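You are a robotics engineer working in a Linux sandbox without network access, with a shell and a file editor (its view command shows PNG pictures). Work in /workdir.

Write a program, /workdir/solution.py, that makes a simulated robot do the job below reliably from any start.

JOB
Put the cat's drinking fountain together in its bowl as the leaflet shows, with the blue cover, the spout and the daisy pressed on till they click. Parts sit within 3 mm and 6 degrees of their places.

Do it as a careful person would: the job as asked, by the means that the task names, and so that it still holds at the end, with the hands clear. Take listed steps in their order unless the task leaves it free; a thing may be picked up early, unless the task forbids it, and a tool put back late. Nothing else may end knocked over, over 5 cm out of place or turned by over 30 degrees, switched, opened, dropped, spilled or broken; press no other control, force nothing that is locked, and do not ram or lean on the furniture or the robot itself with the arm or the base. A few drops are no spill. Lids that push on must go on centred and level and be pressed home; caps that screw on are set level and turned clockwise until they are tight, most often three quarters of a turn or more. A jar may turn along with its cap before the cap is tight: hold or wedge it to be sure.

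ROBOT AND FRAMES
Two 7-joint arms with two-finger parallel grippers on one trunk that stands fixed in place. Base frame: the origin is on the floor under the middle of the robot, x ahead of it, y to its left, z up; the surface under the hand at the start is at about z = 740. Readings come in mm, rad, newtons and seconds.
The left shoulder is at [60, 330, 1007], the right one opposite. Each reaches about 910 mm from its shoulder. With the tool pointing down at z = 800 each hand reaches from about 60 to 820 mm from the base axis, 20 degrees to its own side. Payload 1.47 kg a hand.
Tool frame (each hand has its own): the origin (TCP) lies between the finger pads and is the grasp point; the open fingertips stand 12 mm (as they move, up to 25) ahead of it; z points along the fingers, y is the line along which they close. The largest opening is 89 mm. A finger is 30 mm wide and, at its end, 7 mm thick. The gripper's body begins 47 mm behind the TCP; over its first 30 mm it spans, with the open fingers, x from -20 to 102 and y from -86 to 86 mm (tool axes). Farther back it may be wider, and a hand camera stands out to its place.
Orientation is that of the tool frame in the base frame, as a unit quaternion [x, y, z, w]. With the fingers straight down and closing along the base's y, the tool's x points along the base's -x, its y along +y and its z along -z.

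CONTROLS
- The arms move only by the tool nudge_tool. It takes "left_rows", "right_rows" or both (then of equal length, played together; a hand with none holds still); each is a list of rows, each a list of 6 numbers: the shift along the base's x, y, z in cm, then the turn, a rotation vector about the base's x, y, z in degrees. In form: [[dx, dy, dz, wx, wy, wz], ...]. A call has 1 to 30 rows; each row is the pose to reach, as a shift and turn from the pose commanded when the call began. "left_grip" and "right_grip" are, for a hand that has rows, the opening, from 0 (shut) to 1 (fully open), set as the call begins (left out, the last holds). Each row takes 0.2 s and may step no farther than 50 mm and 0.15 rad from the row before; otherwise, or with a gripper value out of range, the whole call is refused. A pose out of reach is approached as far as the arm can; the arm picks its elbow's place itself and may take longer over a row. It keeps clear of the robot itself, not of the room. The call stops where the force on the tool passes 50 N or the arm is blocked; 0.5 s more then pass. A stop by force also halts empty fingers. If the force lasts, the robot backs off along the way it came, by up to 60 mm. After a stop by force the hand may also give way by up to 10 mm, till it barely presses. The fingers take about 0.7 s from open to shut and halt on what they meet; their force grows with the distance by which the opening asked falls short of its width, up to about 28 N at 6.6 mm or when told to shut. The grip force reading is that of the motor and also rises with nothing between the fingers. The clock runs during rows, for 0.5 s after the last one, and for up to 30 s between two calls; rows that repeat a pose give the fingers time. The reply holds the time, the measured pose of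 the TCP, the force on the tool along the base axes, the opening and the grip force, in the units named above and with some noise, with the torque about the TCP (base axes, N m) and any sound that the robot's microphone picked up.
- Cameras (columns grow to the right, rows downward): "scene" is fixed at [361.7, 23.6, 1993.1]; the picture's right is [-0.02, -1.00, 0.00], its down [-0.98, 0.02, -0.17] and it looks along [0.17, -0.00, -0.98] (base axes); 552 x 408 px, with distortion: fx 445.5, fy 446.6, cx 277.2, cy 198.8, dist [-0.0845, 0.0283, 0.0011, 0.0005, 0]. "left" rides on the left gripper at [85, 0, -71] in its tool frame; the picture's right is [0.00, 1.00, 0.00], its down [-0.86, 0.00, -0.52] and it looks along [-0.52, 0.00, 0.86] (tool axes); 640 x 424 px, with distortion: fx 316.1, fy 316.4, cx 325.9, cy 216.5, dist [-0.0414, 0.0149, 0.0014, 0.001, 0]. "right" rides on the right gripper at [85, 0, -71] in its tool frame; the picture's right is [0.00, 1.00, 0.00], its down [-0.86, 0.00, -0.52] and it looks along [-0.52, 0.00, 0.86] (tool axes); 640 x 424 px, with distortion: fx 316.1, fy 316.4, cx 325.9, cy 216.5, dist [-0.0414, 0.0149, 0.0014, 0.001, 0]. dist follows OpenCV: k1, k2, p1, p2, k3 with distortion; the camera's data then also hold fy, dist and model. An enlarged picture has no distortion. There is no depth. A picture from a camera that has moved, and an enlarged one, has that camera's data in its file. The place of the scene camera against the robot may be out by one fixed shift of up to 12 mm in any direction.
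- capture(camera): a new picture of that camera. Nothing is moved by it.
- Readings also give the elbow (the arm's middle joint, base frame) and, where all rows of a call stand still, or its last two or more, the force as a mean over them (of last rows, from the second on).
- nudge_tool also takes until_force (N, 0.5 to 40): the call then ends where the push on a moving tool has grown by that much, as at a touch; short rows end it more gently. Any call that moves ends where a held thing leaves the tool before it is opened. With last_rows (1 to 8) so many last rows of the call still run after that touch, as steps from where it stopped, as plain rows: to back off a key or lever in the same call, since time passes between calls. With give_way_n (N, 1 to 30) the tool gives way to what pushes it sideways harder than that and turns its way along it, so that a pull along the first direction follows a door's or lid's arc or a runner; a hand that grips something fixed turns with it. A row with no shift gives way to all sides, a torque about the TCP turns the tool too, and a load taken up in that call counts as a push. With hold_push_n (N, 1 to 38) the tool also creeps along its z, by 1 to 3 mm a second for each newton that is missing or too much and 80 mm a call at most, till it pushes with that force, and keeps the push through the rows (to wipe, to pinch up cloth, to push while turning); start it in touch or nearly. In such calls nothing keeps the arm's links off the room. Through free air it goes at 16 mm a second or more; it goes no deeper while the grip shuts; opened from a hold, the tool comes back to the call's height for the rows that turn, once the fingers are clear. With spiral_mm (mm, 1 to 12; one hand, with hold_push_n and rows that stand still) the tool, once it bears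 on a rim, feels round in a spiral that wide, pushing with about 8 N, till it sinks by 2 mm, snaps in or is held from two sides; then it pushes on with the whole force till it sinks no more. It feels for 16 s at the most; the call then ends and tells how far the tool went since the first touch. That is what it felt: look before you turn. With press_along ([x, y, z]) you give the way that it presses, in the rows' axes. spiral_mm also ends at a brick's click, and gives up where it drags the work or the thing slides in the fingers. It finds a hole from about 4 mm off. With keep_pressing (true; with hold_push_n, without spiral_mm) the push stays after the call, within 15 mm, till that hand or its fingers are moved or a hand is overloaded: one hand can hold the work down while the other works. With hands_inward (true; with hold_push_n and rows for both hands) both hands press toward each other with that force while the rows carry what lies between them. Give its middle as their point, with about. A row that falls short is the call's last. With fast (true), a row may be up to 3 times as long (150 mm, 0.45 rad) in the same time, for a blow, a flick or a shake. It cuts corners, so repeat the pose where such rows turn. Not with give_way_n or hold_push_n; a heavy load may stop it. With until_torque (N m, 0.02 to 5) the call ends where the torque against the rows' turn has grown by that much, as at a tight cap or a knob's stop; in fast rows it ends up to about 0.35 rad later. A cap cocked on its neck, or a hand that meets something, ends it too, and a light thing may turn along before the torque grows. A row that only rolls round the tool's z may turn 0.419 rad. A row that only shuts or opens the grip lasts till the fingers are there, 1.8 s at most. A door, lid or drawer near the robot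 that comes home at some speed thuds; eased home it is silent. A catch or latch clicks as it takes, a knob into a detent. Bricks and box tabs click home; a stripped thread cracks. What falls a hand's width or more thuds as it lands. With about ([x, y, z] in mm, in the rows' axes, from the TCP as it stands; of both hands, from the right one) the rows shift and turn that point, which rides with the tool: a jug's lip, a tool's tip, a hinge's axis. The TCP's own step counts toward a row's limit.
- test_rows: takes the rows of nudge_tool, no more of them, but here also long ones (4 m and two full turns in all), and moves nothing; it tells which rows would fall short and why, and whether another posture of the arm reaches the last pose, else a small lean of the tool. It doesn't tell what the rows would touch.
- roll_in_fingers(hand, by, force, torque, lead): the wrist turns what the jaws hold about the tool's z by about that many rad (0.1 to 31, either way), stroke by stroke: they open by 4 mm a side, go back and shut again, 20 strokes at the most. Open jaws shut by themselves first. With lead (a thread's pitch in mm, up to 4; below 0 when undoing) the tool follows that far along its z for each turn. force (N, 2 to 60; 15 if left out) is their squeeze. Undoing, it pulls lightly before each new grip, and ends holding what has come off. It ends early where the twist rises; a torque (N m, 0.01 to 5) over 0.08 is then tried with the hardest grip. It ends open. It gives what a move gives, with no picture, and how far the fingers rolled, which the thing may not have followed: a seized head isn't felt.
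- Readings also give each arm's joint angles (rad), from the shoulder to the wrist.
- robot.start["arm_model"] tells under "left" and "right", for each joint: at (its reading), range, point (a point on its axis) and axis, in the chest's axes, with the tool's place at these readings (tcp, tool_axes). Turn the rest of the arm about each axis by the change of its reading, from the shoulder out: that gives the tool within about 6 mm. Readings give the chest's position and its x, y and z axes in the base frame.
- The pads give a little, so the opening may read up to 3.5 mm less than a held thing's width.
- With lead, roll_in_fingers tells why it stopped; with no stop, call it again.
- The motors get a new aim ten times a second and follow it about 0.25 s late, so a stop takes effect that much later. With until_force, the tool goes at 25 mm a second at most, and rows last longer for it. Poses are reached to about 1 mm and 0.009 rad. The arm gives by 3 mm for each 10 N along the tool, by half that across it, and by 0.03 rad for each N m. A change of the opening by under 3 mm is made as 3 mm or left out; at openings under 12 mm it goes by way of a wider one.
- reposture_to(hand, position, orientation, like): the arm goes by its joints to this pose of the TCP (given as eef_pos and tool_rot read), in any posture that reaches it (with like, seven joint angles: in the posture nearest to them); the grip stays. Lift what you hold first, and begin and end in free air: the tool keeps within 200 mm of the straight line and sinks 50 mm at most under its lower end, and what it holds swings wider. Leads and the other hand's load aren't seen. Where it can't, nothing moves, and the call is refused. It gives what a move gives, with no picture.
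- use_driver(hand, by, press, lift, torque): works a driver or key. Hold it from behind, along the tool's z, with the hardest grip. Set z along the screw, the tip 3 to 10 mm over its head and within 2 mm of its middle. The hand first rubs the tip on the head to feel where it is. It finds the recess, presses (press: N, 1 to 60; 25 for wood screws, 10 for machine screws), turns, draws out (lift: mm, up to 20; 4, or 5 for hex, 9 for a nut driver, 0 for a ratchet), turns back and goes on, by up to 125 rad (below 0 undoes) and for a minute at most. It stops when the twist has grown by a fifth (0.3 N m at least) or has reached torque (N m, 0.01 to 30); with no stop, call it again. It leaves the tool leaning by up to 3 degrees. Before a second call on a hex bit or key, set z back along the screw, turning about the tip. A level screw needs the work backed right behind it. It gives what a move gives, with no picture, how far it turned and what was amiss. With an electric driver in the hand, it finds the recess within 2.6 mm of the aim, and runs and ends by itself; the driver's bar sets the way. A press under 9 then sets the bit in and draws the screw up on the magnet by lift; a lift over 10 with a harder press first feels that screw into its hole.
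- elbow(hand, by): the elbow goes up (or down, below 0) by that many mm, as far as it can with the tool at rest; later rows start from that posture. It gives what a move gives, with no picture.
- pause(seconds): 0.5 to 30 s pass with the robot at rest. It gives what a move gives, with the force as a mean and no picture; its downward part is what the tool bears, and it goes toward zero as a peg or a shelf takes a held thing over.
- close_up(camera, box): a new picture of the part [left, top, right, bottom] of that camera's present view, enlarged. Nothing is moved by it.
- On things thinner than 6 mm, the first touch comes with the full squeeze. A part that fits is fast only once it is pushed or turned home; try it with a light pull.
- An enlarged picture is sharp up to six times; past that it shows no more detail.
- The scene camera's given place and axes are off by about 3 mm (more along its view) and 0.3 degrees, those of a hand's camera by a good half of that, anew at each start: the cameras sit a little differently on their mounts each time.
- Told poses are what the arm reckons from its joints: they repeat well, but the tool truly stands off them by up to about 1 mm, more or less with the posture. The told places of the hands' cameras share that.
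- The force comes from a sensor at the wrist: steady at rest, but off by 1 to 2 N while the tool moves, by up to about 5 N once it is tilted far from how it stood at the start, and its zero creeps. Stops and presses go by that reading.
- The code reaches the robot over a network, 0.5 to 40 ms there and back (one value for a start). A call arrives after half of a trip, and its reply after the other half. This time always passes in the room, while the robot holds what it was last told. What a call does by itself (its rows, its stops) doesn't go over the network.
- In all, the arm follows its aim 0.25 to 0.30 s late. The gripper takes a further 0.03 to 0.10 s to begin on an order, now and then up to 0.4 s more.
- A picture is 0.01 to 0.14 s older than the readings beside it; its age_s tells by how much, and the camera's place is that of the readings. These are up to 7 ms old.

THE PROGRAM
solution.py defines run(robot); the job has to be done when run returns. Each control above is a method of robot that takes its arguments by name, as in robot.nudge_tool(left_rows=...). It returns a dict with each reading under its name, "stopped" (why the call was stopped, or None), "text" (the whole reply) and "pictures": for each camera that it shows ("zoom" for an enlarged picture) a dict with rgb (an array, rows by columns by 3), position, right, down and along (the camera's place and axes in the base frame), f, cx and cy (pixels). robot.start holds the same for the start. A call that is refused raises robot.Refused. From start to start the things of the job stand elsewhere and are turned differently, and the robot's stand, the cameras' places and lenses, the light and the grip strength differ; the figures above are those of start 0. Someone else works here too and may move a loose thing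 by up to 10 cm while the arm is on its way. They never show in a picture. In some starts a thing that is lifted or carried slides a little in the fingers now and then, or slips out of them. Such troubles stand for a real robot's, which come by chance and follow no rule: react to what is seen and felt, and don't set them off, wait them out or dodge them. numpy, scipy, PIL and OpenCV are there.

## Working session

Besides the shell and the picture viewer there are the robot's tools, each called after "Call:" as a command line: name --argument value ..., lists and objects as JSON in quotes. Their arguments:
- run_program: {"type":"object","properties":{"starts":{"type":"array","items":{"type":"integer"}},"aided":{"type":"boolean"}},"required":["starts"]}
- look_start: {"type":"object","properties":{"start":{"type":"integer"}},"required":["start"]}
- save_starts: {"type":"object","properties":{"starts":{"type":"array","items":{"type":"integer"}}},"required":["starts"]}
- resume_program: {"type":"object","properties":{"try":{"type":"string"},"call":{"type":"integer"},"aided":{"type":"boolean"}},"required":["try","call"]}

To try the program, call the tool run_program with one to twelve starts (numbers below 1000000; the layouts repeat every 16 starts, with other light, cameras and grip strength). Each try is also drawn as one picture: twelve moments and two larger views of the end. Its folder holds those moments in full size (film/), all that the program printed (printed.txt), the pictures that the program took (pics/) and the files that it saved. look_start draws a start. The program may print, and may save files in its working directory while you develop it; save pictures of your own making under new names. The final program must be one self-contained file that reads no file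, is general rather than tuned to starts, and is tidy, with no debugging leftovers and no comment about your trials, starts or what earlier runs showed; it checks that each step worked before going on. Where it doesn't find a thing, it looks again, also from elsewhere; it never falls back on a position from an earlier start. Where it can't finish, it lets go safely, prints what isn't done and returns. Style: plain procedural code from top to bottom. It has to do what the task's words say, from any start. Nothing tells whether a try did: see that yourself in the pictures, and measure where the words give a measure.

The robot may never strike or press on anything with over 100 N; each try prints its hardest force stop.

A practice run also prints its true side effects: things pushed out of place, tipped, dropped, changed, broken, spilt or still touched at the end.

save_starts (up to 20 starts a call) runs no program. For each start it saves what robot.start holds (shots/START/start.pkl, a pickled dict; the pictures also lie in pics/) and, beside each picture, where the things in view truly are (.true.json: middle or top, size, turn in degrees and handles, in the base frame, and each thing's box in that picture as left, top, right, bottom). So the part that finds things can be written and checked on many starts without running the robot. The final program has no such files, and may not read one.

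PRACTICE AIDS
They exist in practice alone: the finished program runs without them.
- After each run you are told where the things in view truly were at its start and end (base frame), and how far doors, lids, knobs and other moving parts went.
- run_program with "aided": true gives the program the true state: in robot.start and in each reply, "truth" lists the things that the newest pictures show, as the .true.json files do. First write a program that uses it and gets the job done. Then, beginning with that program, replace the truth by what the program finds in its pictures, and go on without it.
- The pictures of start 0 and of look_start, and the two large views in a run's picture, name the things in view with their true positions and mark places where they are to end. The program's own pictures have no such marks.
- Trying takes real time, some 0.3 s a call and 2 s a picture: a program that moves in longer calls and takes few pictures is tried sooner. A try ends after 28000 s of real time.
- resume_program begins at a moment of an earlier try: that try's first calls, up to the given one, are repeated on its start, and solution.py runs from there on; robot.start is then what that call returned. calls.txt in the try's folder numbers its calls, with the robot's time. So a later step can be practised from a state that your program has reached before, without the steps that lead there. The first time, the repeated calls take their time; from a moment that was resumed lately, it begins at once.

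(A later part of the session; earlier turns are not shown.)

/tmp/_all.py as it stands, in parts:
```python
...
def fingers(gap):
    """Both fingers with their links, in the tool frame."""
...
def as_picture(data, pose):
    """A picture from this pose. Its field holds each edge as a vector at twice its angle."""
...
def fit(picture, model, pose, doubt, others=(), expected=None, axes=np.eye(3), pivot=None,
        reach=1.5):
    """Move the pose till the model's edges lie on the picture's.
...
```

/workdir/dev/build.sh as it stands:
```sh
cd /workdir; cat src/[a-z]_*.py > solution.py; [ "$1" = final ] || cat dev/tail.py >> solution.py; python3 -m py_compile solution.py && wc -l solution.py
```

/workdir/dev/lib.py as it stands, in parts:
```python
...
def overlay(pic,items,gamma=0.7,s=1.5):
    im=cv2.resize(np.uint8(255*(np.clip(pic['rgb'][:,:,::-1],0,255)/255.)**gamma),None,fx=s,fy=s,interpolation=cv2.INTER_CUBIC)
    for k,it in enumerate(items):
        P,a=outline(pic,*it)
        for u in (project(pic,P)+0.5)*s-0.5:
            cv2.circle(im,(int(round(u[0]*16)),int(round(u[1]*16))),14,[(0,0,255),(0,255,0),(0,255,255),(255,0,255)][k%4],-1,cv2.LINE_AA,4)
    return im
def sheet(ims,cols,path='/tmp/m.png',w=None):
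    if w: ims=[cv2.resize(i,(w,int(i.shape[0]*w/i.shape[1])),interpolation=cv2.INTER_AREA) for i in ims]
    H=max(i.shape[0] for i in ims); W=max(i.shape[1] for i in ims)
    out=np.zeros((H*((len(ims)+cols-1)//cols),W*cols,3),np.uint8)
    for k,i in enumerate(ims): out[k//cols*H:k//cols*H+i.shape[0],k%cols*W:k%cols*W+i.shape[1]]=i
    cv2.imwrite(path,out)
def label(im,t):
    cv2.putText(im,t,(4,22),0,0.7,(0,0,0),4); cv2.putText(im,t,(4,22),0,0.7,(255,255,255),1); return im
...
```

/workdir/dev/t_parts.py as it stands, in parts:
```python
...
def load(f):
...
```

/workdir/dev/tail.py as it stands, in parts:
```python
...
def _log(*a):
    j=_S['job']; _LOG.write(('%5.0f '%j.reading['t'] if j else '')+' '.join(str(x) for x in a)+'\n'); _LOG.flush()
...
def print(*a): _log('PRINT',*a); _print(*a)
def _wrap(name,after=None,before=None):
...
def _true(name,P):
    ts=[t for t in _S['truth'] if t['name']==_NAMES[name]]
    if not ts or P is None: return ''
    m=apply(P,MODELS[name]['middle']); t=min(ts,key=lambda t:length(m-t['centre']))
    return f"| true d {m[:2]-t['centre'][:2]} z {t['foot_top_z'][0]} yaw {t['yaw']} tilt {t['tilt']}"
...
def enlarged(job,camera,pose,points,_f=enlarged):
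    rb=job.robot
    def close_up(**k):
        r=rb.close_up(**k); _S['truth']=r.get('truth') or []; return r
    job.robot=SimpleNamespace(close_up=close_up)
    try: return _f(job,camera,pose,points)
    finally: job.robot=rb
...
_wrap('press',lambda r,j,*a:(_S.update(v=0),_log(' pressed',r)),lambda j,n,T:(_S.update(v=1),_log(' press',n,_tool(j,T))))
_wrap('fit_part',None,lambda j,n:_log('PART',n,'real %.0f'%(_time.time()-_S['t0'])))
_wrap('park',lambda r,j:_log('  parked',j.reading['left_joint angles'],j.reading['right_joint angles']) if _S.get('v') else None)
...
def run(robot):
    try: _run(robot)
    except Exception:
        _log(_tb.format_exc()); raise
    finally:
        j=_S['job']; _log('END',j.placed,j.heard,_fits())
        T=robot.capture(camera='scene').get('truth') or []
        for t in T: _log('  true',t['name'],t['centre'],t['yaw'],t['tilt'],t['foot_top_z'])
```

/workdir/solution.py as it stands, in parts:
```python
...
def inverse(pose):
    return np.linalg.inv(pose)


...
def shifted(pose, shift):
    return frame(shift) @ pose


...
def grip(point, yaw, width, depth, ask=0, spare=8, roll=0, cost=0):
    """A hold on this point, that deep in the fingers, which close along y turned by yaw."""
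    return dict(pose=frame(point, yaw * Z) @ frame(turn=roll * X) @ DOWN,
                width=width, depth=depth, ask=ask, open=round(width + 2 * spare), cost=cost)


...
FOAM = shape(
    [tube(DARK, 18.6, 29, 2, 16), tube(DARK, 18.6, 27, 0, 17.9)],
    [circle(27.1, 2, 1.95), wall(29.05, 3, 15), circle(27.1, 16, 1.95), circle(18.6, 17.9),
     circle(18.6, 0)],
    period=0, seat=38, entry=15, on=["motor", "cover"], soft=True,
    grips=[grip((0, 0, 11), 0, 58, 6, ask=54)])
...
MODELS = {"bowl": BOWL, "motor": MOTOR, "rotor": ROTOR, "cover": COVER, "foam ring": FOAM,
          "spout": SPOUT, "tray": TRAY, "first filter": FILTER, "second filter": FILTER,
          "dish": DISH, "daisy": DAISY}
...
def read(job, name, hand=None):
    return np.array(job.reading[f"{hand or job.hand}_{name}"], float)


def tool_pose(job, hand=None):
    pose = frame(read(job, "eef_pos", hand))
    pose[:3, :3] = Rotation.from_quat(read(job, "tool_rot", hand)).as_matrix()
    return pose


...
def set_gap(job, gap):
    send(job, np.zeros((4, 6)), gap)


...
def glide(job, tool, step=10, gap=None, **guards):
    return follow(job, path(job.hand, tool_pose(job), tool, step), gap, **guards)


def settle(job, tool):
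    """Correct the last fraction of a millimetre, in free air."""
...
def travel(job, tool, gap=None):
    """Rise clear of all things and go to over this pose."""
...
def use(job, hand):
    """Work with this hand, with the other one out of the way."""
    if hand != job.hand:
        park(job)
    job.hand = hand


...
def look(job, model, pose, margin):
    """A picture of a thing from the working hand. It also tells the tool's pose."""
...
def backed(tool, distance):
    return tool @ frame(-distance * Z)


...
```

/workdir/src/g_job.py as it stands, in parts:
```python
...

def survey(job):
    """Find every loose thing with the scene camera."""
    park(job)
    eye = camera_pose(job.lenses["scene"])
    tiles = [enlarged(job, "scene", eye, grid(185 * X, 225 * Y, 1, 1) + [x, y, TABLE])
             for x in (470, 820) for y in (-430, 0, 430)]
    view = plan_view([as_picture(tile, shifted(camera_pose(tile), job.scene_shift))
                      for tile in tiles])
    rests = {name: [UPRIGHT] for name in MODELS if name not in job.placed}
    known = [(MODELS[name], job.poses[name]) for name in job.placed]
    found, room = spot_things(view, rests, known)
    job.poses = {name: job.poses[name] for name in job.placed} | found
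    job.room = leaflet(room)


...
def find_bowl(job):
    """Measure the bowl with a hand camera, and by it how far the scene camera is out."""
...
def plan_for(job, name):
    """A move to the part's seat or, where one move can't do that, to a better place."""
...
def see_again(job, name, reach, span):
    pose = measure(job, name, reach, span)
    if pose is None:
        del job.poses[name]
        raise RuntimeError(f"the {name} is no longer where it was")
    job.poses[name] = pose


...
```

```bash
cd /workdir; ls runs/004_start0 runs/005_start4 runs/006_start4 | tr '\n' ' ' | cut -c1-1500; echo; grep -n "gap\|left the" runs/005_start4/printed.txt | cut -c1-170 | sed -n 24,40p
```

```text
runs/004_start0: calls.txt film film.png pics printed.txt solution.py  runs/005_start4: calls.txt film film.png pics printed.txt solution.py z01_spoutpre.json z01_spoutpre.png z02_spoutheld.json z02_spoutheld.png z03_spout0.json z03_spout0.png z04_spout35.json z04_spout35.png z05_coverpre.json z05_coverpre.png z06_coverheld.json z06_coverheld.png z07_cover0.json z07_cover0.png z08_cover35.json z08_cover35.png z09_daisypre.json z09_daisypre.png z10_daisyheld.json z10_daisyheld.png z11_daisy0.json z11_daisy0.png z12_daisy35.json z12_daisy35.png z13_rotorpre.json z13_rotorpre.png z14_rotorheld.json z14_rotorheld.png z15_rotor0.json z15_rotor0.png z16_rotor35.json z16_rotor35.png  runs/006_start4: calls.txt film film.png pics printed.txt solution.py z01_daisy.json z01_daisy.png z02_dishhub.json z02_dishhub.png z03_dishrim.json z03_dishrim.png z04_trayhub.json z04_trayhub.png z05_trayrim.json z05_trayrim.png z06_motor.json z06_motor.png z07_filter.json z07_filter.png 

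24:move [ 470.    0. 1130.] err [ 0.1 -0.3  0.5] [-0.   -0.11 -0.23] t=51.2 l p=[470.1, -0.3, 1130.5] F=[0.0, 0.1, -0.1] M=[-0.01, 0.0, -0.01] gap=10.5 gf=27.5 stop=None 
25:move [ 470.    0. 1130.] err [ 0.3 -0.5  0.1] [ 0.    0.32 -0.16] t=54.6 l p=[470.3, -0.5, 1130.1] F=[-0.1, -0.2, 0.2] M=[0.02, -0.01, -0.01] gap=10.5 gf=28.3 stop=Non
26:repo [ 470.   -94.5 1051.8] t=57.4 r p=[469.9, -94.1, 1052.1] F=[2.5, 0.5, 3.9] M=[-0.54, -0.09, 0.33] gap=40.3 gf=0.1 stop=None [] [-0.305, 0.255, 0.269, 2.34, 1.684,
27:repo [ 433.9  -69.9 1059.1] t=59.8 r p=[434.6, -70.0, 1059.1] F=[4.0, 0.6, 4.2] M=[-0.39, 0.07, 0.36] gap=40.3 gf=0.0 stop=None [] [0.733, -0.045, -0.438, 2.854, 2.564
28:repo [ 400 -400 1000] t=63.1 r p=[400.5, -400.6, 1000.4] F=[-0.4, 0.6, 0.0] M=[-0.1, -0.06, 0.0] gap=40.3 gf=0.2 stop=None [] [-0.908, -0.538, 0.585, 2.356, 0.305, 1.2
29:move [ 470.  121. 1000.] err [0.1 0.7 0. ] [ 0.    0.16 -0.16] t=64.7 l p=[470.1, 121.7, 1000.0] F=[-0.1, -0.1, 0.1] M=[0.01, -0.01, 0.0] gap=10.5 gf=27.8 stop=None []
30:move [470. 121. 784.] err [0.8 0.5 1.4] [0.   0.16 0.  ] t=66.2 l p=[470.8, 121.5, 785.4] F=[0.3, -0.3, 2.2] M=[0.02, 0.03, 0.01] gap=9.9 gf=27.8 stop=None []
31:move [470. 121. 772.] err [ 0.4  0.  12.7] [ 0.    0.32 -0.16] t=67.1 l p=[470.4, 121.0, 784.7] F=[0.2, -0.3, 0.1] M=[0.05, 0.04, 0.02] gap=9.9 gf=27.9 stop=stopped in
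32:move [470.4 121.  784.7] err [-0.3 -0.4  0.8] [-0.16 -0.16  0.  ] t=69.1 l p=[470.1, 120.6, 785.5] F=[0.0, -0.1, 0.2] M=[0.01, 0.01, -0.01] gap=53.9 gf=0.1 stop=None [
33:move [470. 121. 950.] err [-0.6  0.2  1.2] [-0.08 -0.24  0.08] t=70.4 l p=[469.4, 121.2, 951.2] F=[0.2, -0.6, 0.1] M=[0.09, 0.04, 0.0] gap=53.9 gf=0.1 stop=None []
34:move [ 400.  400. 1000.] err [-0.6  0.7  0.6] [-0.13 -0.45 -0.1 ] t=72.4 l p=[399.4, 400.7, 1000.6] F=[-0.2, -0.3, -0.2] M=[0.05, -0.01, 0.0] gap=53.9 gf=0.1 stop=None
35:move [435. -28. 900.] err [ 0.   0.5 -0.1] [ 0.16  0.   -0.25] t=75.1 r p=[435.0, -27.5, 899.9] F=[0.0, 0.1, 0.2] M=[-0.02, -0.01, 0.0] gap=78.4 gf=0.0 stop=None []
36:move [435. -28. 780.] err [-0.8 -0.2  0. ] [ 0.16  0.   -0.25] t=76.7 r p=[434.2, -28.2, 780.0] F=[0.4, 0.2, 0.1] M=[-0.04, 0.05, 0.0] gap=78.4 gf=0.1 stop=None []
37:move [435. -28. 780.] err [-0.7 -0.3  0.1] [ 0.16  0.   -0.25] t=77.7 r p=[434.3, -28.3, 780.1] F=[0.5, 0.1, 0.2] M=[-0.03, 0.09, 0.01] gap=78.4 gf=0.1 stop=None []
38:move [435. -28. 780.] err [0.  0.3 1.6] [ 0.32  0.01 -0.25] t=79.7 r p=[435.0, -27.7, 781.6] F=[-1.3, -0.8, 5.4] M=[-0.07, 0.03, -0.01] gap=40.9 gf=25.3 stop=None []
39:move [ 435.  -28. 1000.] err [-0.4 -0.5 -0.2] [ 0.16  0.   -0.08] t=81.7 r p=[434.6, -28.5, 999.8] F=[0.3, 0.1, 0.0] M=[-0.01, 0.04, 0.0] gap=40.9 gf=26.0 stop=None []
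40:move [ 470.    0. 1130.] err [-0.3  0.7 -0.5] [ 0.11 -0.34 -0.34] t=84.9 r p=[469.7, 0.7, 1129.5] F=[0.2, -0.2, -0.3] M=[0.03, 0.03, 0.0] gap=11.5 gf=3.1 stop=stopped 
```

```bash
cd /workdir; python3 - <<'E'
import cv2,numpy as np
fs=['runs/005_start4/z09_daisypre.png','runs/006_start4/z01_daisy.png','runs/019_start12/ov/119.jpg','runs/019_start12/ov/121.jpg','runs/019_start12/ov/126.jpg','runs/019_start12/ov/127.jpg']
ims=[cv2.resize(cv2.imread(f),(520,345),interpolation=cv2.INTER_AREA) for f in fs]
cv2.imwrite('/tmp/m.png',np.vstack([np.hstack(ims[:3]),np.hstack(ims[3:])]))
E
```

```text
(no output)
```

View /tmp/m.png

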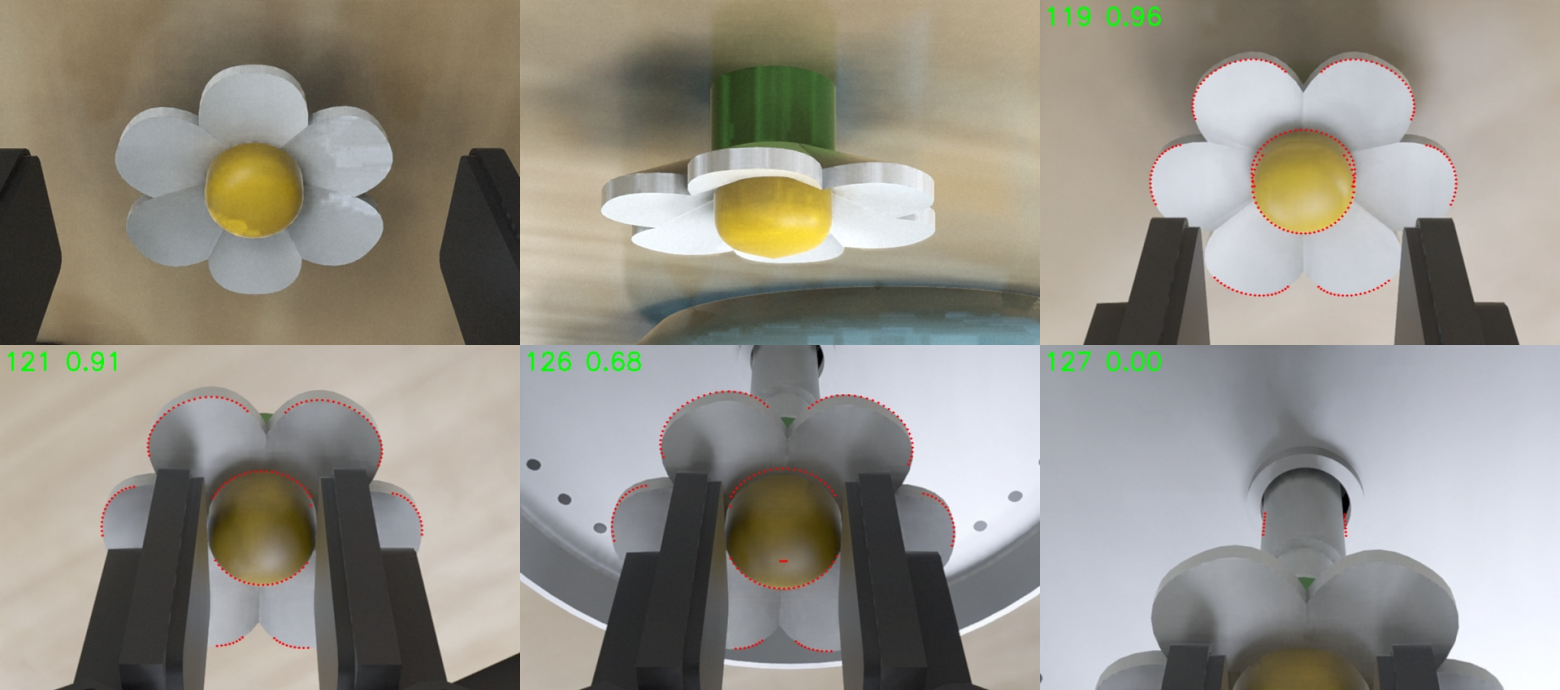

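```bash
cd /workdir; python3 - <<'E'
s=open('dev/tail.py').read()
s=s.replace("_wrap('fit_part',None,lambda j,n:_log('PART',n,'real %.0f'%(_time.time()-_S['t0'])))",
'''def _state(j,n):
    _log('PART',n,'call',_S['calls'],'real %.0f'%(_time.time()-_S['t0']))
    _pickle.dump({k:v for k,v in vars(j).items() if k not in ('robot','reading','lenses')},open(f"state{_S['calls']}.pkl",'wb'))
_wrap('fit_part',None,_state)
class _Count:
    def __init__(s,r): s._r=r; s.start=r.start; s.Refused=r.Refused
    def __getattr__(s,n):
        def f(**k):
            _S['calls']+=1; return getattr(s._r,n)(**k)
        return f
_S['calls']=0
_RESUME=None
_ready=get_ready
def get_ready(robot):
    if not _RESUME: return _ready(robot)
    import base64,zlib
    d=_pickle.loads(zlib.decompress(base64.b64decode(_RESUME[1])))
    lenses={c:robot.capture(camera=c)['pictures'][c] for c in ('scene','left','right')}
    job=SimpleNamespace(robot=robot,reading=robot.pause(seconds=0.5),lenses=lenses,**d); _S['calls']+=_RESUME[0]
    return job''')
s=s.replace("    try: _run(robot)\n","    try: _run(_Count(robot))\n")
s=s.replace("""        rb=job.robot""","""        rb=job.robot""")
open('dev/tail.py','w').write(s)
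s=open('src/g_job.py').read()
s=s.replace('''    survey(job)
    find_bowl(job)
    for name in list(MODELS)[1:]:
''','''    if not job.placed:
        survey(job)
        find_bowl(job)
    for name in [name for name in MODELS if name not in job.placed]:
''')
open('src/g_job.py','w').write(s)
E
cat > dev/resume.sh <<'E'
# usage: resume.sh run call [extra.py]
cd /workdir; sh dev/build.sh; python3 -c "
import base64,zlib,sys
print('_RESUME=',(int('$2'),base64.b64encode(zlib.compress(open('runs/$1/state$2.pkl','rb').read())).decode()))" >> solution.py; [ -z "$3" ] || cat $3 >> solution.py
E
cat > dev/x1.py <<'E'
def _run(robot):
    job=get_ready(robot); survey(job); find_bowl(job); D=[]
    for name,gs in (('daisy',[(grip((0,0,25),0,19.6,2.7,spare=5),[19,18,15,0]),(grip((0,0,21),30,54,5),[53,50,47]),(grip((0,0,21),0,58.4,5),[56,53,50])]),('foam ring',[(FOAM['grips'][0],[55,52,48])])):
      for g,asks in gs:
        MODELS[name]['grips']=[g]; model=MODELS[name]
        for ask in asks:
            plan=plan_for(job,name); hold=inverse(job.poses[name])@plan.tool; use(job,plan.hand)
            travel(job,backed(plan.tool,30),g['open']); see_again(job,name,14,180)
            plan=plan_for(job,name); hold=inverse(job.poses[name])@plan.tool
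            glide(job,backed(plan.tool,30),10); see_again(job,name,4,4); tool=job.poses[name]@hold
            glide(job,tool,4); settle(job,tool); p0=look(job,model,job.poses[name],8)
            set_gap(job,ask); r=job.reading; _log('GRIP',name,g['width'],ask,read(job,'finger_gap'),read(job,'grasp_force'),read(job,'force'))
            p1=look(job,model,job.poses[name],8); ih=inverse(tool_pose(job))@job.poses[name]; g1=read(job,'finger_gap')
            glide(job,shifted(tool,25*Z),8); p2=look(job,model,tool_pose(job)@ih,8); _log('  lifted',read(job,'finger_gap'),read(job,'grasp_force'),_true(name,tool_pose(job)@ih),(tool_pose(job)@ih)[:3,3])
            D.append(dict(name=name,width=g['width'],ask=ask,gaps=(g['open'],g1,read(job,'finger_gap')),pose=job.poses[name],ih=ih,pics=[{k:(np.uint8(v) if k=='rgb' else v) for k,v in p.items() if k not in('smooth','field')} for p in (p0,p1,p2)]))
            glide(job,tool,4,until_force=4); set_gap(job,g['open']); glide(job,backed(tool,30))
            _pickle.dump(D,open('data.pkl','wb'))
E
sh dev/build.sh; cat dev/x1.py >> solution.py
```

```text
1442 solution.py
```

Call:
run_program --starts '[12]' --aided true

```text
start 12: the program ran to its end; ended at 342 s after 239 calls; force stops 0; side effects: none; picture: runs/020_start12/film.png
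truly, at the start (base frame, mm): cordless pump motor middle [802.0, 95.0, 756.0], turned 84.0 degrees; pump rotor middle [406.0, 117.0, 753.0], turned -43.0 degrees; foam ring middle [545.0, -129.0, 749.0], turned 116.0 degrees; filter tray middle [688.0, 436.0, 753.0], turned -25.0 degrees; carbon filter middle [375.0, 343.0, 752.0], turned 50.0 degrees; carbon filter middle [391.0, -138.0, 752.0], turned 64.0 degrees; drinking dish middle [761.0, -279.0, 748.0], turned 138.0 degrees; rotor cover middle [791.0, 271.0, 753.0], turned 145.0 degrees; riser spout middle [653.0, -63.0, 779.0], turned -67.0 degrees; plastic daisy middle [464.0, 1.0, 754.0], turned 144.0 degrees; fountain bowl middle [630.0, 100.0, 785.0], turned -90.0 degrees
truly, at the end (base frame, mm): cordless pump motor middle [802.0, 95.0, 756.0], turned 84.0 degrees; pump rotor middle [406.0, 117.0, 753.0], turned -43.0 degrees; foam ring middle [546.0, -129.0, 749.0], turned 120.0 degrees; filter tray middle [688.0, 436.0, 753.0], turned -25.0 degrees; carbon filter middle [375.0, 343.0, 752.0], turned 50.0 degrees; carbon filter middle [391.0, -138.0, 752.0], turned 64.0 degrees; drinking dish middle [761.0, -279.0, 748.0], turned 138.0 degrees; rotor cover middle [791.0, 271.0, 753.0], turned 145.0 degrees; riser spout middle [653.0, -63.0, 779.0], turned -67.0 degrees; plastic daisy middle [471.0, -15.0, 754.0], turned 146.0 degrees; fountain bowl middle [630.0, 100.0, 785.0], turned -90.0 degrees
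```

```bash
cd /workdir; grep -E "GRIP|lifted|PRINT|Error" runs/020_start12/log.txt | sed 's/  */ /g' | cut -c1-170; cat > dev/t_sq.py <<'E'
exec(open('/workdir/dev/lib.py').read())
D=pickle.load(open('runs/020_start12/data.pkl','rb'))
def pic(p): return dict(as_picture(dict(rgb=p['rgb'],f=p['f'],cx=p['middle'][0],cy=p['middle'][1]),p['pose']),tool=p['tool'])
ims=[]
for d in D:
    p=pic(d['pics'][2]); m=MODELS[d['name']]
    ims.append(label(overlay(p,[(m,p['tool']@d['ih'],[(fingers(d['gaps'][2]),p['tool'])])],s=0.61),f"{d['width']} ask {d['ask']} {d['gaps'][2]}"))
sheet(ims,4)
E
python3 dev/t_sq.py
```

```text
 53 GRIP daisy 19.6 19 19.6 0.7 [-0.2 -0.2 0.2]
 54 lifted 19.6 0.8 | true d [0.9 0.3] z 765.0 yaw 144.0 tilt 0 [464.9 1.3 765.7]
 73 GRIP daisy 19.6 18 18.9 1.9 [ 0. -0.2 0.2]
 75 lifted 18.9 2.1 | true d [1.3 1.6] z 765.0 yaw 144.0 tilt 0 [465.2 2.6 765.8]
 94 GRIP daisy 19.6 15 17.1 6.6 [ 0. -0.3 0.1]
 96 lifted 17.1 6.1 | true d [1.6 0.5] z 764.0 yaw 144.0 tilt 1 [465.6 -0.6 765.9]
 116 GRIP daisy 19.6 0 0.0 21.0 [ 0.4 -0.4 3.5]
 116 lifted 0.0 20.6 | true d [-3.6 5.5] z 738.0 yaw 145.0 tilt 1 [465.4 -0.6 738.8]
 136 GRIP daisy 54 53 53.2 1.0 [-0.2 -0.1 0.1]
 138 lifted 53.2 0.1 | true d [1.3 0.7] z 764.0 yaw 145.0 tilt 1 [474.2 -14.4 764.9]
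 157 GRIP daisy 54 50 51.1 2.3 [ 0.2 -0.3 0.8]
 159 lifted 51.1 1.7 | true d [0.3 1.4] z 764.0 yaw 145.0 tilt 0 [472.2 -13.5 764.7]
 179 GRIP daisy 54 47 48.6 4.2 [0.5 0.3 1.6]
 181 lifted 48.6 4.6 | true d [0.9 2. ] z 764.0 yaw 144.0 tilt 0 [472.9 -13. 764.6]
 202 GRIP daisy 58.4 56 56.3 0.2 [0. 0. 0.]
 204 lifted 56.3 0.0 | true d [0.2 1.2] z 740.0 yaw 144.0 tilt 0 [472.2 -13.8 766.9]
 224 GRIP daisy 58.4 53 53.5 0.1 [ 0.1 -0.3 0. ]
 226 lifted 53.5 0.4 | true d [1.6 0.9] z 763.0 yaw 144.0 tilt 0 [473.6 -15.1 764. ]
 246 GRIP daisy 58.4 50 50.8 0.9 [-0.3 0.1 0.6]
 248 lifted 50.8 1.5 | true d [2.3 1.5] z 764.0 yaw 146.0 tilt 0 [474.3 -14.5 764.9]
 283 GRIP foam ring 58 55 55.6 1.8 [-0.2 0.6 0. ]
 285 lifted 55.3 1.0 | true d [-0.3 -0.1] z 764.0 yaw 117.0 tilt 0 [ 545.7 -129.1 766.1]
 308 GRIP foam ring 58 52 52.8 1.7 [0.1 0. 0. ]
 310 lifted 52.8 1.1 | true d [ 0.2 -0.2] z 765.0 yaw 119.0 tilt 0 [ 545.2 -129.1 765.8]
 334 GRIP foam ring 58 48 48.6 2.9 [ 0.6 -0.1 1.1]
 336 lifted 48.6 2.7 | true d [0.5 0.9] z 764.0 yaw 120.0 tilt 0 [ 545.5 -128.1 765.4]
```

View /tmp/m.png

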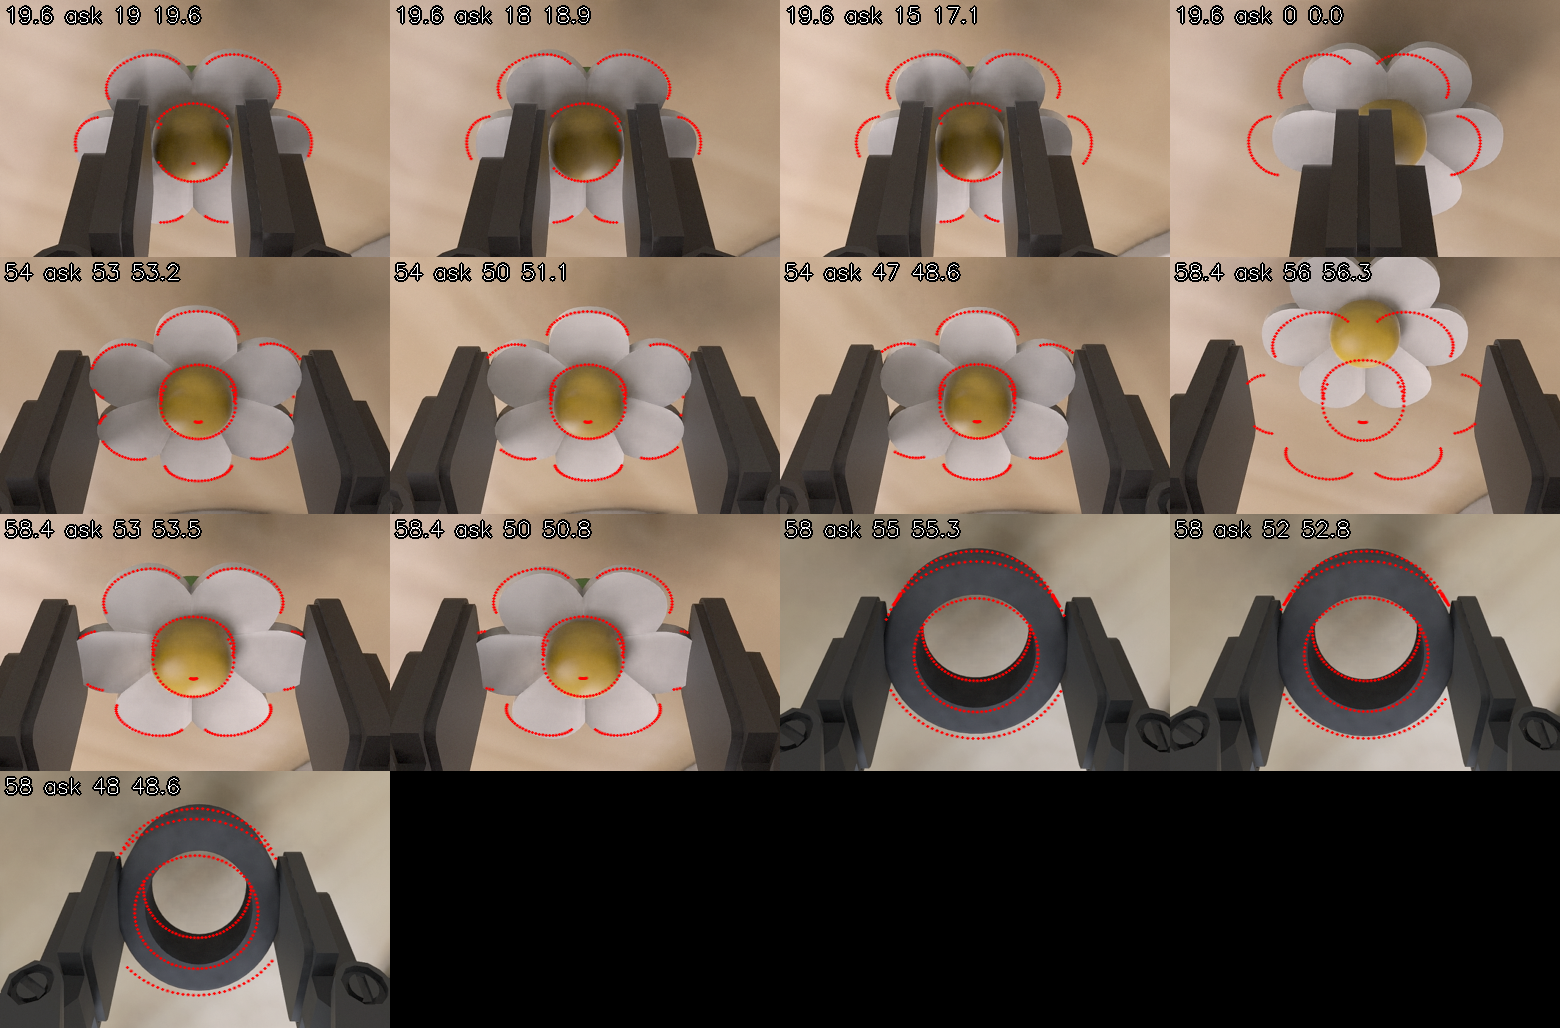

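```bash
cd /workdir; cat > dev/t_sq2.py <<'E'
exec(open('/workdir/dev/lib.py').read())
D=pickle.load(open('runs/020_start12/data.pkl','rb'))
def pic(p): return dict(as_picture(dict(rgb=p['rgb'],f=p['f'],cx=p['middle'][0],cy=p['middle'][1]),p['pose']),tool=p['tool'])
def sq(m,ih,sx,sy):
    e=m['edges'].copy(); 
    for w,f in ((ih[1,:3],sy),(ih[0,:3],sx)):
        for c in (slice(0,3),slice(3,6)): e[:,c]+=(f-1)*np.outer(e[:,c]@w,w)
    return dict(m,edges=e)
for d in D:
    if d['ask'] in (0,56): continue
    m=MODELS[d['name']]; p0=pic(d['pics'][0]); P0,q0=fit(p0,m,d['pose'],[2,2,.01,.01,.01,3],[(fingers(d['gaps'][0]),p0['tool'])])
    p=pic(d['pics'][1]); best=[]
    w=19.9 if d['width']<30 else 54.7 if d['name']=='daisy' else 58
    for sx in np.arange(0.98,1.07,0.01):
        for sy in d['gaps'][1]/w+np.arange(-0.05,0.051,0.01):
            P,q=fit(p,sq(m,d['ih'],sx,sy),P0,[2,2,.3,.01,.01,3],[(fingers(d['gaps'][1]),p['tool'])]); best.append((q,sx,sy,*(P-P0)[:3,3]))
    best=np.array(sorted(best,reverse=True)); top=best[best[:,0]>best[0,0]-0.03].mean(0)
    print(d['name'],d['width'],d['gaps'][1],'q0 %.2f'%q0,'gap/w %.3f'%(d['gaps'][1]/w),np.round(top,3).tolist())
E
python3 dev/t_sq2.py
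```

```text
daisy 19.6 19.6 q0 0.96 gap/w 0.985 [0.89, 0.999, 1.001, -0.008, -0.065, -0.1]
daisy 19.6 18.9 q0 0.96 gap/w 0.950 [0.948, 1.003, 0.956, 0.021, -0.657, -0.246]
daisy 19.6 17.1 q0 0.96 gap/w 0.859 [0.879, 1.0, 0.884, -0.29, 0.387, -0.134]
daisy 54 53.2 q0 0.89 gap/w 0.973 [0.888, 0.999, 0.989, -0.278, 0.175, -0.072]
daisy 54 51.1 q0 0.89 gap/w 0.934 [0.82, 1.0, 0.955, 0.407, -0.24, -0.123]
daisy 54 48.6 q0 0.90 gap/w 0.888 [0.799, 1.0, 0.911, 0.192, -0.524, -0.027]
daisy 58.4 53.5 q0 0.91 gap/w 0.978 [0.911, 1.003, 1.003, -0.293, -0.163, -0.021]
daisy 58.4 50.8 q0 0.90 gap/w 0.929 [0.887, 1.0, 0.954, -0.644, -1.193, -0.117]
foam ring 58 55.6 q0 0.92 gap/w 0.959 [0.88, 1.008, 0.987, -0.079, 0.261, -0.493]
foam ring 58 52.8 q0 0.91 gap/w 0.910 [0.854, 0.99, 0.935, 0.431, -0.436, 0.363]
foam ring 58 48.6 q0 0.92 gap/w 0.838 [0.95, 0.99, 0.868, 0.31, -1.264, 0.39]
```

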